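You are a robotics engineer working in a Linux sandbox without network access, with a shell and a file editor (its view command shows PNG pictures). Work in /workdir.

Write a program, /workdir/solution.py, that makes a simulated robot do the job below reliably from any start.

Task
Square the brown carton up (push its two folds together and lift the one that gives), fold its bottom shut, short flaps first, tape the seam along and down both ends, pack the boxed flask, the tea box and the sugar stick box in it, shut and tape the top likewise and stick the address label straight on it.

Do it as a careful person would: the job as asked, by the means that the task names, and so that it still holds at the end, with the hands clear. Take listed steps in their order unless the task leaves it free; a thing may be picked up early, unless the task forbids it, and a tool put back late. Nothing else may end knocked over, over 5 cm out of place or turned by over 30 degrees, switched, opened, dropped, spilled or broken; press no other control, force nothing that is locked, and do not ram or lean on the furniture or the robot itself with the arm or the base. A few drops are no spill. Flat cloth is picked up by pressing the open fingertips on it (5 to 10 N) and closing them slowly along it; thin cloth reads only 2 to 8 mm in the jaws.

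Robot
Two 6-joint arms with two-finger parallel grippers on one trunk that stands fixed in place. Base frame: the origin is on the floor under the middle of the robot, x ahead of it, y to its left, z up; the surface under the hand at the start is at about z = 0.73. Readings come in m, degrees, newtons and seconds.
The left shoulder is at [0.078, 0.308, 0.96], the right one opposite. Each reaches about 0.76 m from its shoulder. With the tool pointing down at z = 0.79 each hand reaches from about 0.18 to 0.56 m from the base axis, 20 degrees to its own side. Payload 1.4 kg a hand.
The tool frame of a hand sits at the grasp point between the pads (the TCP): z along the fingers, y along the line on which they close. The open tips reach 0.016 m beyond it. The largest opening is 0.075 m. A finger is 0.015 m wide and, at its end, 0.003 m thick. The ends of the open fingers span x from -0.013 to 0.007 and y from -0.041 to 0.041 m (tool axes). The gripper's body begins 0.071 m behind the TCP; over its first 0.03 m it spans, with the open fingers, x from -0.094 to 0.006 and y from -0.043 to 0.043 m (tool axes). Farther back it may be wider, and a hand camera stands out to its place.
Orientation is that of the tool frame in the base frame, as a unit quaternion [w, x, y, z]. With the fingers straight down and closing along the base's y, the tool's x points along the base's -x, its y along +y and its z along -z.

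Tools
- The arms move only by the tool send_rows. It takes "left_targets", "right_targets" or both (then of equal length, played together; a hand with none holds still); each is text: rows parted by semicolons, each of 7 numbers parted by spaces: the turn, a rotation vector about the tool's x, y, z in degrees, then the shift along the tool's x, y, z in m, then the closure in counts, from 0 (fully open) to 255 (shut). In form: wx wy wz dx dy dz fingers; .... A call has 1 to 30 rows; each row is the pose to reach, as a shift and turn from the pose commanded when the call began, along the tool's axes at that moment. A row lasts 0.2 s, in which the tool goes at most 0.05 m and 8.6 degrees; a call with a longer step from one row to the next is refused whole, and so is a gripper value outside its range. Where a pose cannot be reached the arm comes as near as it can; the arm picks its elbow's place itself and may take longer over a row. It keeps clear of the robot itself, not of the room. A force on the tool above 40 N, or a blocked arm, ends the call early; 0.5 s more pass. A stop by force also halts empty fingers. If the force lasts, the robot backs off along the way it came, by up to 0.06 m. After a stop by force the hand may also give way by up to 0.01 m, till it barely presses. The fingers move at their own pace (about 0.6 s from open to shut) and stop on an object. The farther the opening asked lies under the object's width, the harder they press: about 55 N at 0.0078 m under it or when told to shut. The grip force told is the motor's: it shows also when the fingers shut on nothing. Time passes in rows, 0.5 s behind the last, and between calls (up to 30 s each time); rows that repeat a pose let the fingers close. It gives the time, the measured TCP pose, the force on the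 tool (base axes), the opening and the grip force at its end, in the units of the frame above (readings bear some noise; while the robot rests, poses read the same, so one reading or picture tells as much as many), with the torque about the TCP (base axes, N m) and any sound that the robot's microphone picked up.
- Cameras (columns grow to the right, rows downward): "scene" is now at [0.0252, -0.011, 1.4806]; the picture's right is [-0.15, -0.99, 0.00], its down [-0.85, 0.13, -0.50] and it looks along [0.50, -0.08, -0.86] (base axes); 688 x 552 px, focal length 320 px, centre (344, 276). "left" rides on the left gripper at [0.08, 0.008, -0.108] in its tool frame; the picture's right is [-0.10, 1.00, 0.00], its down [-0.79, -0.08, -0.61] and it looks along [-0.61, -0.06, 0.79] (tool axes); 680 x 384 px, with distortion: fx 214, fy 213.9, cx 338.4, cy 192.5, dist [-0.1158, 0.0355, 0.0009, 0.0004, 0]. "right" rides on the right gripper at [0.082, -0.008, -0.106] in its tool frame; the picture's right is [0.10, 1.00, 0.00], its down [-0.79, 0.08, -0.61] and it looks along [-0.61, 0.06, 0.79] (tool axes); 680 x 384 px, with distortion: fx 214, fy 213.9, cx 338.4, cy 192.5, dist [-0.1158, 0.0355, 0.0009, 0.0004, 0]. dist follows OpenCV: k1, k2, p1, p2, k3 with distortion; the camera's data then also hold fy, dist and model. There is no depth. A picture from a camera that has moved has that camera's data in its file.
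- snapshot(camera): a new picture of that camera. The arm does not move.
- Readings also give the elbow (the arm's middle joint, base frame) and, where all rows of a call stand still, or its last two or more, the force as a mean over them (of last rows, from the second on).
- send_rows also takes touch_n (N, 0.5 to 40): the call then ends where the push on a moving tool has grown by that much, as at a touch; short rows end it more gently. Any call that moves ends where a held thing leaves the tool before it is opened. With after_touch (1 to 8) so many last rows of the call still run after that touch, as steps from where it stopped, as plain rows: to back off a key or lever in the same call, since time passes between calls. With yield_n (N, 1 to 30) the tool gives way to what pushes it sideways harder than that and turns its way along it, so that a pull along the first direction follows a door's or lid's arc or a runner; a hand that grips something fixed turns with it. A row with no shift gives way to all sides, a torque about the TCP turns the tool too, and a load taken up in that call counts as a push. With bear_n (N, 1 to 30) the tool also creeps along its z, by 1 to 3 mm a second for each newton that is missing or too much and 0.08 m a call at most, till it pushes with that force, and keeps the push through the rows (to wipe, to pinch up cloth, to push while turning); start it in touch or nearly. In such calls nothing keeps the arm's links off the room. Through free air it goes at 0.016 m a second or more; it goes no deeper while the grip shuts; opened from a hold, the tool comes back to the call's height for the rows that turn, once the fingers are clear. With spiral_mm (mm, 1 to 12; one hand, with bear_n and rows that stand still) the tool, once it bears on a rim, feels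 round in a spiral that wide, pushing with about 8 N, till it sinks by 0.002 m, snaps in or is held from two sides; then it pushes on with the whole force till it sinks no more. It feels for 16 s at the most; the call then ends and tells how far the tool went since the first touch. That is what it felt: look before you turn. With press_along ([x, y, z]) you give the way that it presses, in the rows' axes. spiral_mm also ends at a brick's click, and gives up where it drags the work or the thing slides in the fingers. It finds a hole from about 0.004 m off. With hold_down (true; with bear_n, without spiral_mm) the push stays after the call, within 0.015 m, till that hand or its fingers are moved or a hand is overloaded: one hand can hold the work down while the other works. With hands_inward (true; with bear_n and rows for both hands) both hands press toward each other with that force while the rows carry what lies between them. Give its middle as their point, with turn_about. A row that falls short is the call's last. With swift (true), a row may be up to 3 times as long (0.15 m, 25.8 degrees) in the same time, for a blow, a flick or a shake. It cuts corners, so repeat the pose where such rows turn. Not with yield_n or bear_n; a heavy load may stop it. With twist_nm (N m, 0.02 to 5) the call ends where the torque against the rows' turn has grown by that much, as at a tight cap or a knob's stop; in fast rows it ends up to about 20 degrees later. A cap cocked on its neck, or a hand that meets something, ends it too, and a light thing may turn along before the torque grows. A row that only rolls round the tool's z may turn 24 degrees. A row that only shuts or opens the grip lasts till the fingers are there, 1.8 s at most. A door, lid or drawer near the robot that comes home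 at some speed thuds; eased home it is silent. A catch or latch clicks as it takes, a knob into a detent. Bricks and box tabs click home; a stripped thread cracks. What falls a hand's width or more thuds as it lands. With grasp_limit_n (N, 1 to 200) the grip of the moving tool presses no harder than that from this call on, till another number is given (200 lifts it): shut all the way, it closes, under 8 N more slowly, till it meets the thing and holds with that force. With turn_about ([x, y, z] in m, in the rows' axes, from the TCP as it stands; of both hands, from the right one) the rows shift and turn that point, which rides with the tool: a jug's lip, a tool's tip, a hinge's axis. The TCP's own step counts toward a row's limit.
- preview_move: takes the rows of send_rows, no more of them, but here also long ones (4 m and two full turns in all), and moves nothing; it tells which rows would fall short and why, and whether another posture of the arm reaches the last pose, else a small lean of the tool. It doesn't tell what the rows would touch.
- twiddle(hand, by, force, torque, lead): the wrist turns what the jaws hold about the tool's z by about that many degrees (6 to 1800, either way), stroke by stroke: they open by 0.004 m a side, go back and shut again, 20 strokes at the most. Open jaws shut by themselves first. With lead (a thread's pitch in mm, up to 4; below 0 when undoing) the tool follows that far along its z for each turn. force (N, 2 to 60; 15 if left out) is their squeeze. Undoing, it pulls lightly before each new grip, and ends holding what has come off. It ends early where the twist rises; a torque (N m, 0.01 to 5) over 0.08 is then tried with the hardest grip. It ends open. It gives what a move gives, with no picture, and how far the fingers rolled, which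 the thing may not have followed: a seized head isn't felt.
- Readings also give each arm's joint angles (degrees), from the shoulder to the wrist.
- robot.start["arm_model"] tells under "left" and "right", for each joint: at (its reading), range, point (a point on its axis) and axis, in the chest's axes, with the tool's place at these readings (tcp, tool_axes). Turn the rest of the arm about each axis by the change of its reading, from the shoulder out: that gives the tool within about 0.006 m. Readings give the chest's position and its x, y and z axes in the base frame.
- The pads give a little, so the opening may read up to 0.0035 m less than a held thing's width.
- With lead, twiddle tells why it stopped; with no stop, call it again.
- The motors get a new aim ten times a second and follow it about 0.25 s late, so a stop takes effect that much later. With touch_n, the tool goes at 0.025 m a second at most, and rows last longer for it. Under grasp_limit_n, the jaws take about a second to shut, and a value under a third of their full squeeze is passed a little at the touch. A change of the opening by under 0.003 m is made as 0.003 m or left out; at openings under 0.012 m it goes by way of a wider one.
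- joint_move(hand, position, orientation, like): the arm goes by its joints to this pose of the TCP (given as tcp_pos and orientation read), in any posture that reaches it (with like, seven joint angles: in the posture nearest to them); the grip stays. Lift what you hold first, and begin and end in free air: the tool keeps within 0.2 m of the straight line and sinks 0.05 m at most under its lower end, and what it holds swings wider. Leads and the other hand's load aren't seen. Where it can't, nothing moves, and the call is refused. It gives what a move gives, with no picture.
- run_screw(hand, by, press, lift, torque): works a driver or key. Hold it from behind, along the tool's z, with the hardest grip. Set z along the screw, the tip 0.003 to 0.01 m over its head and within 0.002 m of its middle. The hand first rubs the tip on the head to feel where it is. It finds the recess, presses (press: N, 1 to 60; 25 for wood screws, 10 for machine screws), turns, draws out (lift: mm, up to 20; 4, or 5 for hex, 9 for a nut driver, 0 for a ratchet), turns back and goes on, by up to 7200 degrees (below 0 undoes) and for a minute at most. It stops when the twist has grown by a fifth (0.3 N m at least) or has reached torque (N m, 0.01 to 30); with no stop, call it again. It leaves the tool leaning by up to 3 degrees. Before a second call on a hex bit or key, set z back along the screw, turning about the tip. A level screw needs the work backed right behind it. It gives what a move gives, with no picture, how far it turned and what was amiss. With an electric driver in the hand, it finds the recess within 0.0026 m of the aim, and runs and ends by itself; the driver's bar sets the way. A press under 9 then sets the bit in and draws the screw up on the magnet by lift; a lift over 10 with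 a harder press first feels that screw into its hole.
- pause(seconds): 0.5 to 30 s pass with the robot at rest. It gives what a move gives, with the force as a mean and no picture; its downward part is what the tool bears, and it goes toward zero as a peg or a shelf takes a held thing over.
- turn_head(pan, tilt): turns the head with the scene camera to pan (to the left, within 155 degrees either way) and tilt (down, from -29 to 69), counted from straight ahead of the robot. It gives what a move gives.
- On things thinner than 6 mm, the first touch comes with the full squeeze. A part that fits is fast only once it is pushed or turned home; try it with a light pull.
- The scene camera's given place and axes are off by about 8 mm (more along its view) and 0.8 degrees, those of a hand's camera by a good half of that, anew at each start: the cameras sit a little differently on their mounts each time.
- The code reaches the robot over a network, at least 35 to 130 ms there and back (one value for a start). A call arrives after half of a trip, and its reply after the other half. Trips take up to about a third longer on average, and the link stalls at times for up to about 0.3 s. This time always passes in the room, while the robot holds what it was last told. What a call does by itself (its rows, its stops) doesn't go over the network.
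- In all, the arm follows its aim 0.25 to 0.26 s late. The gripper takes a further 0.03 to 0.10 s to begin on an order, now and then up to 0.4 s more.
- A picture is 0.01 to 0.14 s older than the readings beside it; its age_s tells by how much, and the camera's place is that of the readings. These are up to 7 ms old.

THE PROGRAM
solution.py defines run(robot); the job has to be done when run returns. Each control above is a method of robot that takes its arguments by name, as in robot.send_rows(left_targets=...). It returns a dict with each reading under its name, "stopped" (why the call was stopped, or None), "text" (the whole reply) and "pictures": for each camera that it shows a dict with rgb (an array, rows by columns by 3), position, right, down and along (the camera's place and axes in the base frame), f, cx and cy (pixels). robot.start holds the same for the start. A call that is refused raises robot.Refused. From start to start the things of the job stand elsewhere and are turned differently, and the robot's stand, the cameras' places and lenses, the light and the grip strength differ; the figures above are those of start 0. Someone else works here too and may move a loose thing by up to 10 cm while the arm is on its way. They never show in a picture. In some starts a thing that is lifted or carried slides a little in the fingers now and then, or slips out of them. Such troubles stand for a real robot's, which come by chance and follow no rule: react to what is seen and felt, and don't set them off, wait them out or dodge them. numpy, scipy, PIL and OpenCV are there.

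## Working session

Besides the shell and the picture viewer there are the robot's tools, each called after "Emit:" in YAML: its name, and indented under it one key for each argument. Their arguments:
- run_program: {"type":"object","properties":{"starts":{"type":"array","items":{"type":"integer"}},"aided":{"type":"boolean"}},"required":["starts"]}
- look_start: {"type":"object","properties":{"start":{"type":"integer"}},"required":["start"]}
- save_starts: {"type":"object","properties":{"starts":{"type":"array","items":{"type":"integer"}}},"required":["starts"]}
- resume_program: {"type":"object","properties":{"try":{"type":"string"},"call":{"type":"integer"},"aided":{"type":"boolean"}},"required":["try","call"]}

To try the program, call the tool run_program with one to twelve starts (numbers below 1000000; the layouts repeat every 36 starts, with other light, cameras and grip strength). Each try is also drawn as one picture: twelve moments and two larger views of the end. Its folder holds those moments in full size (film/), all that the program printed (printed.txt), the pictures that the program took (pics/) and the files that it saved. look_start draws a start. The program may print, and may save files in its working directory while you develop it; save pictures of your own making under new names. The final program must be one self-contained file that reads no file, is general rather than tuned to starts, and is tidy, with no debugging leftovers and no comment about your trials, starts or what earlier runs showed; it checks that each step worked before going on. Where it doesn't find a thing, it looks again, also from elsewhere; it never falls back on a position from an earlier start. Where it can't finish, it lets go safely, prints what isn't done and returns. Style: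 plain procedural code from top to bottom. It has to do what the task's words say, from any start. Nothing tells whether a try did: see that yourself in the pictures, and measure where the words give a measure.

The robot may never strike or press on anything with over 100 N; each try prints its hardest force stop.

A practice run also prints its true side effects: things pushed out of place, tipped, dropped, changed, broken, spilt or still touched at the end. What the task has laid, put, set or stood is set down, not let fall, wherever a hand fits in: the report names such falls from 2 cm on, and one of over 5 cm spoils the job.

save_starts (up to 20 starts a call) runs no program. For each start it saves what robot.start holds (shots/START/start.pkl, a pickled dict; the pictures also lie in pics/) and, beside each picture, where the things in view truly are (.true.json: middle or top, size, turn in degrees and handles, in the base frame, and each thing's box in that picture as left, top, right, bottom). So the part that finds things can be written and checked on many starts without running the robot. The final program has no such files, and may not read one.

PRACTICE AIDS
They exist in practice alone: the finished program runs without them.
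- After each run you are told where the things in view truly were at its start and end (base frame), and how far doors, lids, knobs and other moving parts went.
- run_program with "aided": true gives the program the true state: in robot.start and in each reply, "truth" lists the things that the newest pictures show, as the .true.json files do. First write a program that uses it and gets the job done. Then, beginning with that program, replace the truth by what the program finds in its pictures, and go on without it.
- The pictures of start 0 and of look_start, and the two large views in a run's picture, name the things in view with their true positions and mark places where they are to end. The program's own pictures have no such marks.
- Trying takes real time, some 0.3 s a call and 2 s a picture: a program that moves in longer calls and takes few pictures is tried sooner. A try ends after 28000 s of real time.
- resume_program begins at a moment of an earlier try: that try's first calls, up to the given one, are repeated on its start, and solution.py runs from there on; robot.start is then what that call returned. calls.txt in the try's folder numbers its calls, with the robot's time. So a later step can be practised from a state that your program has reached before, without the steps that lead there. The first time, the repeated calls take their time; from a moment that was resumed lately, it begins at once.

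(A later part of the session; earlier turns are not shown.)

View /workdir/v/a.png

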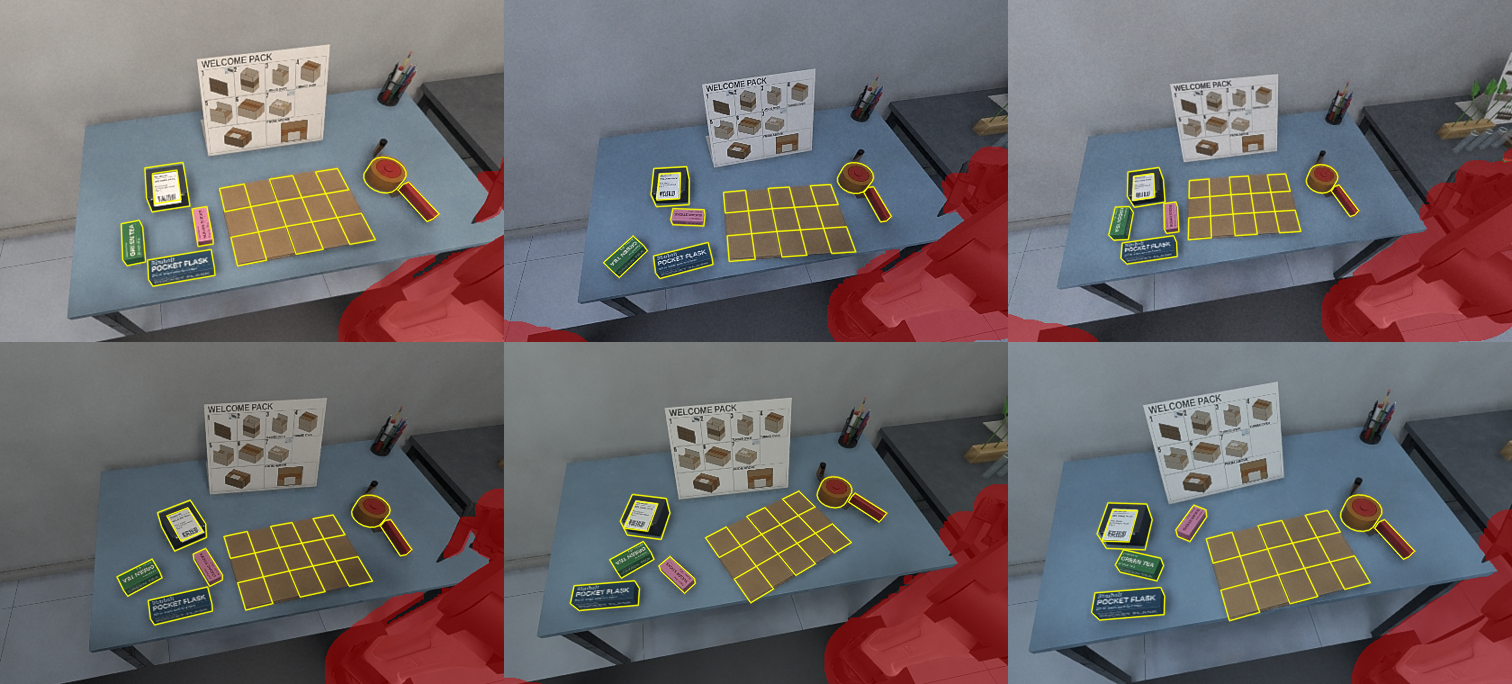

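```bash
cd /workdir; ls; ls src dev; wc -l src/* dev/*.py
```

```text
__pycache__
dev
pics
runs
shots
solution.py
src
start0
v
dev:
S.py
V.py
base.py
build.sh
build2.sh
cam.py
cams.pkl
close.py
coll.py
colours.py
dbg.py
dbg2.py
ex1.py
ex10.py
ex11.py
ex12.py
ex13.py
ex14.py
ex15.py
ex16.py
ex17.py
ex18.py
ex19.py
ex2.py
ex20.py
ex21.py
ex22.py
ex23.py
ex24.py
ex25.py
ex26.py
ex27.py
ex28.py
ex29.py
ex3.py
ex30.py
ex31.py
ex32.py
ex33.py
ex34.py
ex35.py
ex36.py
ex37.py
ex38.py
ex39.py
ex4.py
ex40.py
ex41.py
ex42.py
ex5.py
ex6.py
ex7.py
ex8.py
ex9.py
fingers.py
fingers2.py
flaps.py
flip.py
gun.py
gun2.py
handerr.py
handerr2.py
held.py
held2.py
held3.py
held4.py
hold.py
hold2.py
kin.py
label.py
lookat.py
mock.py
mont.py
motion.py
motion2.py
pack.py
plate.py
scan.py
starterr.py
steps.py
steps2.py
steps3.py
steps4.py
steps5.py
steps6.py
t.py
t1.py
tape.py
truecam.py
vis.py

src:
1_arm.py
2_vision.py
9_run.py
   355 src/1_arm.py
   343 src/2_vision.py
     9 src/9_run.py
    12 dev/S.py
    20 dev/V.py
    30 dev/base.py
    25 dev/cam.py
    77 dev/close.py
    16 dev/coll.py
    23 dev/colours.py
    57 dev/dbg.py
    64 dev/dbg2.py
    38 dev/ex1.py
    22 dev/ex10.py
     7 dev/ex11.py
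    21 dev/ex12.py
    24 dev/ex13.py
    14 dev/ex14.py
    13 dev/ex15.py
     7 dev/ex16.py
    10 dev/ex17.py
     5 dev/ex18.py
    18 dev/ex19.py
    34 dev/ex2.py
    24 dev/ex20.py
    16 dev/ex21.py
    12 dev/ex22.py
    19 dev/ex23.py
    19 dev/ex24.py
    22 dev/ex25.py
    18 dev/ex26.py
    30 dev/ex27.py
    15 dev/ex28.py
    28 dev/ex29.py
    44 dev/ex3.py
    30 dev/ex30.py
    28 dev/ex31.py
    16 dev/ex32.py
    11 dev/ex33.py
    19 dev/ex34.py
     9 dev/ex35.py
    21 dev/ex36.py
    18 dev/ex37.py
    29 dev/ex38.py
    13 dev/ex39.py
    51 dev/ex4.py
     8 dev/ex40.py
    16 dev/ex41.py
    37 dev/ex42.py
    52 dev/ex5.py
    22 dev/ex6.py
    30 dev/ex7.py
    29 dev/ex8.py
    13 dev/ex9.py
    19 dev/fingers.py
    35 dev/fingers2.py
    31 dev/flaps.py
    52 dev/flip.py
    41 dev/gun.py
    53 dev/gun2.py
    56 dev/handerr.py
    20 dev/handerr2.py
    15 dev/held.py
    23 dev/held2.py
    19 dev/held3.py
    13 dev/held4.py
    23 dev/hold.py
    29 dev/hold2.py
   107 dev/kin.py
    40 dev/label.py
    16 dev/lookat.py
    30 dev/mock.py
    17 dev/mont.py
    97 dev/motion.py
   209 dev/motion2.py
    53 dev/pack.py
    54 dev/plate.py
    24 dev/scan.py
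    22 dev/starterr.py
    65 dev/steps.py
    80 dev/steps2.py
    52 dev/steps3.py
    28 dev/steps4.py
    55 dev/steps5.py
    44 dev/steps6.py
    31 dev/t.py
    29 dev/t1.py
    60 dev/tape.py
    34 dev/truecam.py
   112 dev/vis.py
  3631 total
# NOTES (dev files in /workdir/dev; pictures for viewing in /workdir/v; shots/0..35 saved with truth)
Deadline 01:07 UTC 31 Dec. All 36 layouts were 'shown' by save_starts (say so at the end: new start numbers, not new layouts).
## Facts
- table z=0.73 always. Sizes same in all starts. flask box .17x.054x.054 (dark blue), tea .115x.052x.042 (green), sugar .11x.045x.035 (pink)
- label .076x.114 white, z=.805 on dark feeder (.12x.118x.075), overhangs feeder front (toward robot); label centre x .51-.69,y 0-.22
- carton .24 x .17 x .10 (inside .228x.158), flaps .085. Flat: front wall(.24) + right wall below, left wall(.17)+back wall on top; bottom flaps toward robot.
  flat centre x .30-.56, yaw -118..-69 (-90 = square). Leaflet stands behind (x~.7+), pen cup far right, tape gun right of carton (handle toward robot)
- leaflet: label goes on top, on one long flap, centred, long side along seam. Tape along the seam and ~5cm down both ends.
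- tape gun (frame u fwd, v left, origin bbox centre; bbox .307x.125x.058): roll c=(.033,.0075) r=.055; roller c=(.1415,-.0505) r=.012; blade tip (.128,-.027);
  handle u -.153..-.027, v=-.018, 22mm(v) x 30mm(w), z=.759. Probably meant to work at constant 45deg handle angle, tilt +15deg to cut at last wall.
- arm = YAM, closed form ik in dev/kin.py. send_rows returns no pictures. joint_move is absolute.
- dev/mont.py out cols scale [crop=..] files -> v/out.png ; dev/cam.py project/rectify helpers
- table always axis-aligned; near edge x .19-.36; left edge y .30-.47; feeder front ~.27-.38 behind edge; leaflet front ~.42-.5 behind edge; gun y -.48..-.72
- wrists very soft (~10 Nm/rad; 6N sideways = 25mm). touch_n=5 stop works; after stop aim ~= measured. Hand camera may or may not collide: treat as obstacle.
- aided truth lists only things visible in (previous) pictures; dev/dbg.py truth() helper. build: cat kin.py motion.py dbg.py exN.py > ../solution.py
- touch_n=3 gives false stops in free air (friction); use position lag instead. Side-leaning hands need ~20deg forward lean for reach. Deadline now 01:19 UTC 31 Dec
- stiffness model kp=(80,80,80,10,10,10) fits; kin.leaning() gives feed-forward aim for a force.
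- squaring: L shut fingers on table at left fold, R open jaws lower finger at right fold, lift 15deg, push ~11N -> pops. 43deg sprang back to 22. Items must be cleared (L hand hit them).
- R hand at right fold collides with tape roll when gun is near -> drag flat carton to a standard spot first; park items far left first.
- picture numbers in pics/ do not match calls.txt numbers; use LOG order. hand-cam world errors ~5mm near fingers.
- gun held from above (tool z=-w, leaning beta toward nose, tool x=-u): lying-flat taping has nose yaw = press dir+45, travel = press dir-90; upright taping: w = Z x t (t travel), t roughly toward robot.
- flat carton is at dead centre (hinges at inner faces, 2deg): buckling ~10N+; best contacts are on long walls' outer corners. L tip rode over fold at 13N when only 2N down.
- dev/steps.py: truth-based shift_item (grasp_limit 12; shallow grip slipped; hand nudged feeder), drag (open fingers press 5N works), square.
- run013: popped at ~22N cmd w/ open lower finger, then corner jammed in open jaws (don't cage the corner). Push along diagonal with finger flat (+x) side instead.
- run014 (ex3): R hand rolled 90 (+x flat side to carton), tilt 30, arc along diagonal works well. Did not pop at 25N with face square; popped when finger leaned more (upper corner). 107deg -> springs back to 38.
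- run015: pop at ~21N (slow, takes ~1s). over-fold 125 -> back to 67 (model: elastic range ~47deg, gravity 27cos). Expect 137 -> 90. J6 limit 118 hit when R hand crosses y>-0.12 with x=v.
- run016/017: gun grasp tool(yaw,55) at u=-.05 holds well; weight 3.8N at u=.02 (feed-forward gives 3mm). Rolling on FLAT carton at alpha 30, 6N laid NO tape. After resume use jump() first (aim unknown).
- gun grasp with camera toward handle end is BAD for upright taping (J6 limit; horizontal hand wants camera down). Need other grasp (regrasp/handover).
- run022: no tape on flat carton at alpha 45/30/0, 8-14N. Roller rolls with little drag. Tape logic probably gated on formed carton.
pitch range by z (rows) and radial distance of TCP from J1 (cols)
           0.20      0.25      0.30      0.35      0.40      0.45      0.50      0.55      0.60      0.65      0.70
0.75    60..150   46..140   34..130   30..120   24..110   18.. 98   12.. 86    6.. 74    0.. 62  -10.. 50  -22.. 36
0.80    54..146   44..136   30..126   22..116   18..108   14.. 98   10.. 86    4.. 74   -2.. 62  -12.. 50  -30.. 36
0.85    44..138   38..128   28..120   16..112   12..102    8.. 94    4.. 82    0.. 70   -6.. 60  -14.. 48  -36.. 34
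0.90    30..128   28..120   20..112    8..104    6.. 98    2.. 88    0.. 78   -6.. 68  -10.. 56  -18.. 44  -30.. 32
0.95    22..112   16..108   12..102    0.. 96   -2.. 90   -4.. 84   -6.. 74  -10.. 62  -14.. 52  -22.. 40  -32.. 28
1.00    14.. 96    4.. 96    2.. 92  -10.. 88  -10.. 82  -10.. 76  -12.. 68  -16.. 56  -20.. 46  -26.. 36  -38.. 24
1.05     8.. 82   -8.. 82  -10.. 82  -18.. 78  -16.. 74  -18.. 68  -18.. 60  -22.. 50  -26.. 40  -32.. 30  -44.. 18
1.10    -2.. 68  -20.. 70  -22.. 70  -26.. 68  -24.. 66  -24.. 60  -26.. 52  -28.. 42  -32.. 34  -38.. 24  -56.. 12
1.15   -14.. 56  -32.. 60  -36.. 60  -34.. 58  -32.. 56  -30.. 50  -32.. 42  -34.. 34  -38.. 26  -44.. 16  -56..  4
```

```bash
cd /workdir; cat src/1_arm.py
```

```text
"""Sets up a flat carton, tapes its bottom, packs three boxes, tapes its top and labels it.

Lengths are in metres, angles in degrees, forces in newtons, all in the robot's base frame unless said otherwise.
"""
import cv2
import numpy as np
from scipy.ndimage import map_coordinates
from scipy.spatial.transform import Rotation

X, Y, Z = np.eye(3)
TABLE = 0.73
HANDS = ("left", "right")
SIDE = {"left": 1.0, "right": -1.0}

STATE = {}   # the robot, its last reply and what has been learnt about the cameras and the table
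ARMS = {}    # for each hand: its calibration, the way it was last sent to and what it holds
THINGS = {}  # for each thing on the table: the middle of its footprint, its yaw and its size


class Trouble(Exception):
    """A step did not work."""


# ---------------------------------------------------------------- geometry

def cos(degrees):
    return np.cos(np.radians(degrees))


def sin(degrees):
    return np.sin(np.radians(degrees))


def heading(degrees):
    return np.array([cos(degrees), sin(degrees), 0.0])


def wrap(degrees, period=360):
    return (degrees + period / 2) % period - period / 2


def turn(axis, degrees):
    x, y, z = axis
    skew = np.array([[0, -z, y], [z, 0, -x], [-y, x, 0]])
    angle = np.radians(degrees)[..., None, None]
    return np.eye(3) + np.sin(angle) * skew + (1 - np.cos(angle)) * (skew @ skew)


def rotvec(axes):
    return Rotation.from_matrix(axes).as_rotvec(degrees=True)


def tool(yaw, pitch, roll=0.0):
    """Axes of a tool that points along `yaw`, `pitch` below the level, with its camera underneath."""
    return turn(Z, yaw) @ turn(Y, pitch - 90) @ np.diag([-1.0, 1, -1]) @ turn(Z, roll)


def on_table(x, y):
    return np.array([x, y, TABLE])


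def block(centre, size):
    return np.array([[x, y, z] for x in (-0.5, 0.5) for y in (-0.5, 0.5) for z in (-0.5, 0.5)]) * size + centre


def posed(parts, x, y, yaw):
    axes = turn(Z, yaw)
    return [on_table(x, y) + part @ axes.T for part in parts]


def gap(one, other):
    """The gap between the footprints of two things; negative where they overlap."""
    sides = [turn(Z, yaw)[:2, :2] for _, yaw, _ in (one, other)]
    normals = np.hstack(sides).T
    extent = sum(np.abs(normals @ axes) @ np.asarray(thing[2][:2]) / 2 for axes, thing in zip(sides, (one, other)))
    return (np.abs(normals @ (one[0] - other[0])[:2]) - extent).max()


# ---------------------------------------------------------------- the arms

LIMITS = np.array([[-148, 173], [-88, 118], [2, 175], [-88, 88], [2, 178], [-118, 118]], float)
STIFFNESS = np.array([80.0, 80, 80, 10, 10, 10])
HAND_BALLS = np.array([[-0.003, 0, 0.006, 0.011], [-0.01, 0, -0.018, 0.02], [-0.02, 0, -0.042, 0.03], [-0.058, 0, -0.052, 0.028],
                       [-0.015, 0.025, -0.08, 0.026], [-0.015, -0.025, -0.08, 0.026], [-0.072, 0.025, -0.08, 0.026],
                       [-0.072, -0.025, -0.08, 0.026], [-0.044, 0, -0.12, 0.038], [-0.044, 0, -0.165, 0.04],
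                       [0.08, 0, -0.108, 0.022], [0.035, 0, -0.11, 0.015]])
TRUNK = [(on_table(0.04, 0), 0, (0.24, 0.86, 0.15)), (on_table(0, 0), 0, (0.14, 0.14, 0.8))]


def root(hand):
    return np.array([0.06, 0.3 * SIDE[hand], 0.96]) + ARMS[hand]["shift"]


def forward(hand, q):
    """Shoulder, elbow, wrist, wrist centre and TCP at these joint angles, and the tool's axes."""
    s, q = -SIDE[hand], np.transpose(q)
    r1 = turn(Z, s * q[0])
    r2 = r1 @ turn(Y, q[1])
    r3 = r2 @ turn(Y, q[2] - 90)
    r4 = r3 @ turn(Y, q[3] - 90)
    r6 = r4 @ turn(X, -s * (q[4] - 90)) @ turn(Z, -s * q[5])
    links = [r1 @ [0.02, 0, 0], r2 @ [0, 0, 0.264], r3 @ [0.245, 0, 0.06], r4 @ [0, 0, -0.074], r6 @ [-0.044, 0, -0.1663]]
    return root(hand) + np.cumsum(links, axis=0), r6 @ np.diag([-1.0, 1, -1])


def inverse(hand, p, R):
    """Joint angles for this pose, and how many degrees (or millimetres of stretch) are left to the arm's limits."""
    s = -SIDE[hand]
    wrist = p - R @ [0.044, 0, 0.1663] - root(hand)
    yaw = np.degrees(np.arctan2(wrist[1], wrist[0]))
    local = turn(Z, -yaw) @ R @ np.diag([-1.0, 1, -1])
    pitch = wrap(np.degrees(np.arctan2(local[2, 2], -local[0, 2])) - 90) + 90
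    side = np.degrees(np.arcsin(np.clip(-local[1, 2], -1, 1)))
    a = np.hypot(wrist[0], wrist[1]) - 0.02 - 0.074 * cos(pitch)
    b = wrist[2] + 0.074 * sin(pitch)
    d, upper, lower = np.hypot(a, b), 0.264, np.hypot(0.245, 0.06)
    q2 = 90 - np.degrees(np.arctan2(b, a) + np.arccos(np.clip((upper ** 2 + d ** 2 - lower ** 2) / (2 * upper * d), -1, 1)))
    q3 = np.degrees(np.arccos(np.clip((d ** 2 - upper ** 2 - lower ** 2) / (2 * upper * lower), -1, 1)) + np.arctan2(0.06, 0.245))
    rest = (turn(Y, pitch - 90) @ turn(X, side)).T @ local
    q = np.array([s * yaw, q2, q3, pitch - q2 - q3 + 90, 90 - s * side, -s * np.degrees(np.arctan2(rest[1, 0], rest[0, 0]))])
    return q, min(spare(hand, q), (upper + lower - d) * 1000)


def spare(hand, q):
    read = q - ARMS[hand]["offset"]
    return min((read - LIMITS[:, 0]).min(), (LIMITS[:, 1] - read).min())


def wind_up(hand, q, wrench):
    """How far the soft joints give while the hand exerts this force and torque."""
    if not wrench.any():
        return np.zeros(6)
    points, R = forward(hand, q)
    s = -SIDE[hand]
    across = turn(Z, s * q[0]) @ Y
    ahead = turn(Z, s * q[0]) @ turn(Y, q[1] + q[2] + q[3] - 180) @ X
    axes = np.array([s * Z, across, across, across, -s * ahead, s * R[:, 2]])
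    levers = points[4] - np.vstack([root(hand), points[[0, 1, 2, 3, 3]]])
    return np.degrees((np.cross(axes, levers) @ wrench[:3] + axes @ wrench[3:]) / STIFFNESS)


def way(p, R, width=None, push=(0, 0, 0), at=None, twist=(0, 0, 0)):
    """A true pose of the TCP, the opening, and what the hand exerts there: `push` at the point `at`, and `twist`."""
    p, push = np.array(p, float), np.array(push, float)
    return p, R, width, np.r_[push, twist + np.cross(np.zeros(3) if at is None else at - p, push)]


def read_pose(hand):
    w, x, y, z = STATE["last"][hand + "_orientation"]
    return np.array(STATE["last"][hand + "_tcp_pos"]), Rotation.from_quat([x, y, z, w]).as_matrix()


def joints(hand):
    p, R = read_pose(hand)
    return inverse(hand, p + ARMS[hand]["shift"], R)[0] + ARMS[hand]["offset"]


def pose(hand):
    points, R = forward(hand, joints(hand))
    return points[4], R


def point_of(hand, spot):
    p, R = pose(hand)
    return p + R @ spot


def opening(hand):
    return STATE["last"][hand + "_opening"]


def command(hand, p, R, wrench):
    """The pose to send so that the soft arm truly stands at (p, R) while it exerts the wrench."""
    q = inverse(hand, p, R)[0]
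    points, axes = forward(hand, q - ARMS[hand]["offset"] + ARMS[hand]["trim"] + wind_up(hand, q, wrench))
    return points[4] - ARMS[hand]["shift"], axes


def trim(*hands):
    """From now on, aims further by what the joints lag behind."""
    for hand in hands:
        lag = inverse(hand, *ARMS[hand]["way"][:2])[0] - joints(hand)
        ARMS[hand]["trim"] = np.clip(ARMS[hand]["trim"] + lag, -3, 3)


def untrim(*hands):
    for hand in hands:
        ARMS[hand]["trim"] = np.zeros(6)


def follow(paths, speed=0.2, spin=40.0, **options):
    """Plays a list of ways for each of the given hands, together."""
    rows = {hand: [] for hand in paths}
    aims = {hand: ARMS[hand]["aim"] for hand in paths}
    ways = {hand: ARMS[hand]["way"] for hand in paths}
    for k in range(max(len(path) for path in paths.values())):
        legs = {}
        for hand, path in paths.items():
            p, R, width, wrench = path[min(k, len(path) - 1)]
            ways[hand] = (p, R, ways[hand][2] if width is None else width, wrench)
            (p0, R0), (p1, R1) = aims[hand], command(hand, p, R, wrench)
            legs[hand], aims[hand] = (p0, R0, p1 - p0, rotvec(R0.T @ R1)), (p1, R1)
        seconds = max(max(np.linalg.norm(shift) / speed, np.linalg.norm(swing) / spin) for _, _, shift, swing in legs.values())
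        count = max(1, int(np.ceil(seconds / 0.2 - 1e-6)))
        for hand, (p0, R0, shift, swing) in legs.items():
            closure = round(np.clip(255 * (1 - ways[hand][2] / 0.075), 0, 255))
            for part in np.arange(1, count + 1) / count:
                rows[hand].append((p0 + shift * part, R0 @ Rotation.from_rotvec(swing * part, degrees=True).as_matrix(), closure))
    for hand in paths:
        ARMS[hand]["way"] = ways[hand]
    total = len(rows[hand])
    for chunk in np.array_split(np.arange(total), np.ceil(total / 30)):
        texts = {}
        for hand in paths:
            p0, R0 = ARMS[hand]["aim"]
            texts[hand + "_targets"] = "; ".join("%.3f %.3f %.3f %.5f %.5f %.5f %d" % (*rotvec(R0.T @ R), *(R0.T @ (p - p0)), closure)
                                                 for p, R, closure in (rows[hand][i] for i in chunk))
            ARMS[hand]["aim"] = rows[hand][chunk[-1]][:2]
        STATE["last"] = STATE["robot"].send_rows(**texts, **options)
        if STATE["last"]["stopped"]:
            resume_after_stop(paths)
            raise Trouble(STATE["last"]["stopped"] or "a move was stopped")


def resume_after_stop(moving):
    """A stop leaves both hands limp where they stand."""
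    for hand in HANDS:
        ARMS[hand]["aim"] = read_pose(hand)
        if hand in moving:
            ARMS[hand]["way"] = way(*pose(hand), ARMS[hand]["way"][2])
            untrim(hand)


def move(hand, *path, **options):
    follow({hand: path}, **options)


def both(*makers, **options):
    follow({hand: [make(hand) for make in makers] for hand in HANDS}, **options)


def set_grip(hand, width, **options):
    p, R, _, wrench = ARMS[hand]["way"]
    move(hand, (p, R, width, wrench), **options)


def body(hand, q, width, held):
    """Middles and radii of balls that cover the forearm, the hand and what it holds."""
    (_, elbow, wrist, centre, tcp), R = forward(hand, q)
    ahead = np.cross(centre - wrist, turn(Z, -SIDE[hand] * np.transpose(q)[0]) @ Y)
    spread = np.array([0, width / 2, 0, 0])
    balls = np.vstack([HAND_BALLS[:3] + spread, HAND_BALLS[:3] - spread, HAND_BALLS[3:], *held])
    arm = [np.linspace(elbow, wrist, 6, axis=-2), np.linspace(centre, centre + 0.6 * ahead, 2, axis=-2)]
    middles = np.concatenate(arm + [tcp[..., None, :] + balls[:, :3] @ np.swapaxes(R, -1, -2)], axis=-2)
    return middles, np.r_[np.full(8, 0.042), balls[:, 3]]


def present_body(hand):
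    return body(hand, joints(hand), opening(hand), ARMS[hand]["held"])


def room(middles, radii, things):
    """How far balls keep from the trunk and from the things."""
    gaps = []
    for centre, yaw, size in TRUNK + list(things):
        d = np.abs((middles - centre) @ turn(Z, yaw)) - np.multiply(size, (0.5, 0.5, 1))
        gaps.append(np.linalg.norm(np.maximum(d, 0), axis=-1) + np.minimum(d.max(-1), 0))
    return (np.min(gaps, axis=0) - radii).min(-1)


def obstacles(*but):
    """The things, with the sloping leaflet as three steps."""
    things = [thing for name, thing in THINGS.items() if name not in but + ("leaflet",)]
    if "leaflet" in THINGS:
        centre, yaw, (depth, width, height) = THINGS["leaflet"]
        things += [(centre, yaw, (depth * (1 - k / 3), width, height * (k + 1) / 3)) for k in range(3)]
    return things


def route(hand, start, end):
    """Joint angles to pass so that the arm keeps clear of the table, the things and the other arm."""
    others, sizes = present_body("left" if hand == "right" else "right")
    things, ends = obstacles(), np.array([start, end])

    def clearance(q):
        middles, radii = body(hand, q, ARMS[hand]["way"][2], ARMS[hand]["held"])
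        apart = (np.linalg.norm(middles[..., None, :] - others, axis=-1) - sizes).min(-1) - 0.01
        return np.minimum(room(middles, radii, things), (np.minimum(apart, middles[..., 2] - TABLE) - radii).min(-1))

    tight = clearance(ends)

    def free(a, b):
        q = np.linspace(a, b, int(np.abs(b - a).max() / 2.5) + 2)
        need = np.minimum((tight + 0.001 * np.abs(q[:, None] - ends).max(-1)).min(-1), 0.03) - 0.003
        return (clearance(q) >= need).all()

    chance = np.random.default_rng(0)
    trees = [[[start]], [[end]]]
    for k in range(2000):
        ours, theirs = trees[k % 2], trees[1 - k % 2]
        target = np.clip(ends[k % 2] + chance.normal(size=6) * chance.uniform(10, 50), LIMITS[:, 0] + [8, 8, 25, 8, 8, 8], LIMITS[:, 1] - 8)
        path = min(ours, key=lambda branch: np.linalg.norm(branch[-1] - target))
        if k > 0:
            step = path[-1] + (target - path[-1]) * min(1, 30 / np.linalg.norm(target - path[-1]))
            if not free(path[-1], step):
                continue
            path = path + [step]
            ours.append(path)
        rest = min(theirs, key=lambda branch: np.linalg.norm(branch[-1] - path[-1]))
        if free(path[-1], rest[-1]):
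            path = rest + path[::-1] if k % 2 else path + rest[::-1]
            short = []
            while len(path) > 1:
                path = path[next(i for i in range(len(path) - 1, 0, -1) if i == 1 or free(path[0], path[i])):]
                short.append(path[0])
            return short
    raise Trouble("the %s arm finds no free way" % hand)


def travel(hand, goal):
    """Takes a hand through free air to a way."""
    p, R, width, wrench = ARMS[hand]["way"]
    if goal[2] is not None:
        width = goal[2]
        ARMS[hand]["way"] = p, R, width, wrench
    q = [inverse(hand, p, R)[0]]
    for via in route(hand, q[0], inverse(hand, *goal[:2])[0]):
        q += list(np.linspace(q[-1], via, int(np.abs(via - q[-1]).max() * 2) + 2)[1:])
    points, axes = forward(hand, np.array(q))
    steps = np.maximum(np.linalg.norm(np.diff(points[4], axis=0), axis=1) / 0.036,
                       np.linalg.norm(rotvec(np.swapaxes(axes[:-1], 1, 2) @ axes[1:]), axis=1) / 7.2)
    rows = np.flatnonzero(np.diff(np.floor(np.cumsum(steps)))) + 1
    untrim(hand)
    move(hand, *[(points[4][i], axes[i], width, wrench) for i in rows], goal, speed=0.23, spin=42)


def rest(*hands):
    """Takes hands aside, out of the scene camera's view of the table."""
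    for hand in hands:
        goal = way([0.2, 0.56 * SIDE[hand], 1.02], tool(45 * SIDE[hand], 70), 0.075)
        if np.linalg.norm(pose(hand)[0] - goal[0]) > 0.03:
            travel(hand, goal)


def ease(ways, things, held=()):
    """How well a list of (hand, way) fits the arms' reach and the room between the things: 1 is ample, below 0 it does not fit."""
    worst = 1.0
    for hand, (p, R, width, wrench) in ways:
        q, margin = inverse(hand, p, R)
        if margin < 0:
            return margin / 10
        worst = min(worst, margin / 10, spare(hand, q + wind_up(hand, q, wrench)) / 10, room(*body(hand, q, width, held), things) / 0.025)
    return worst
```

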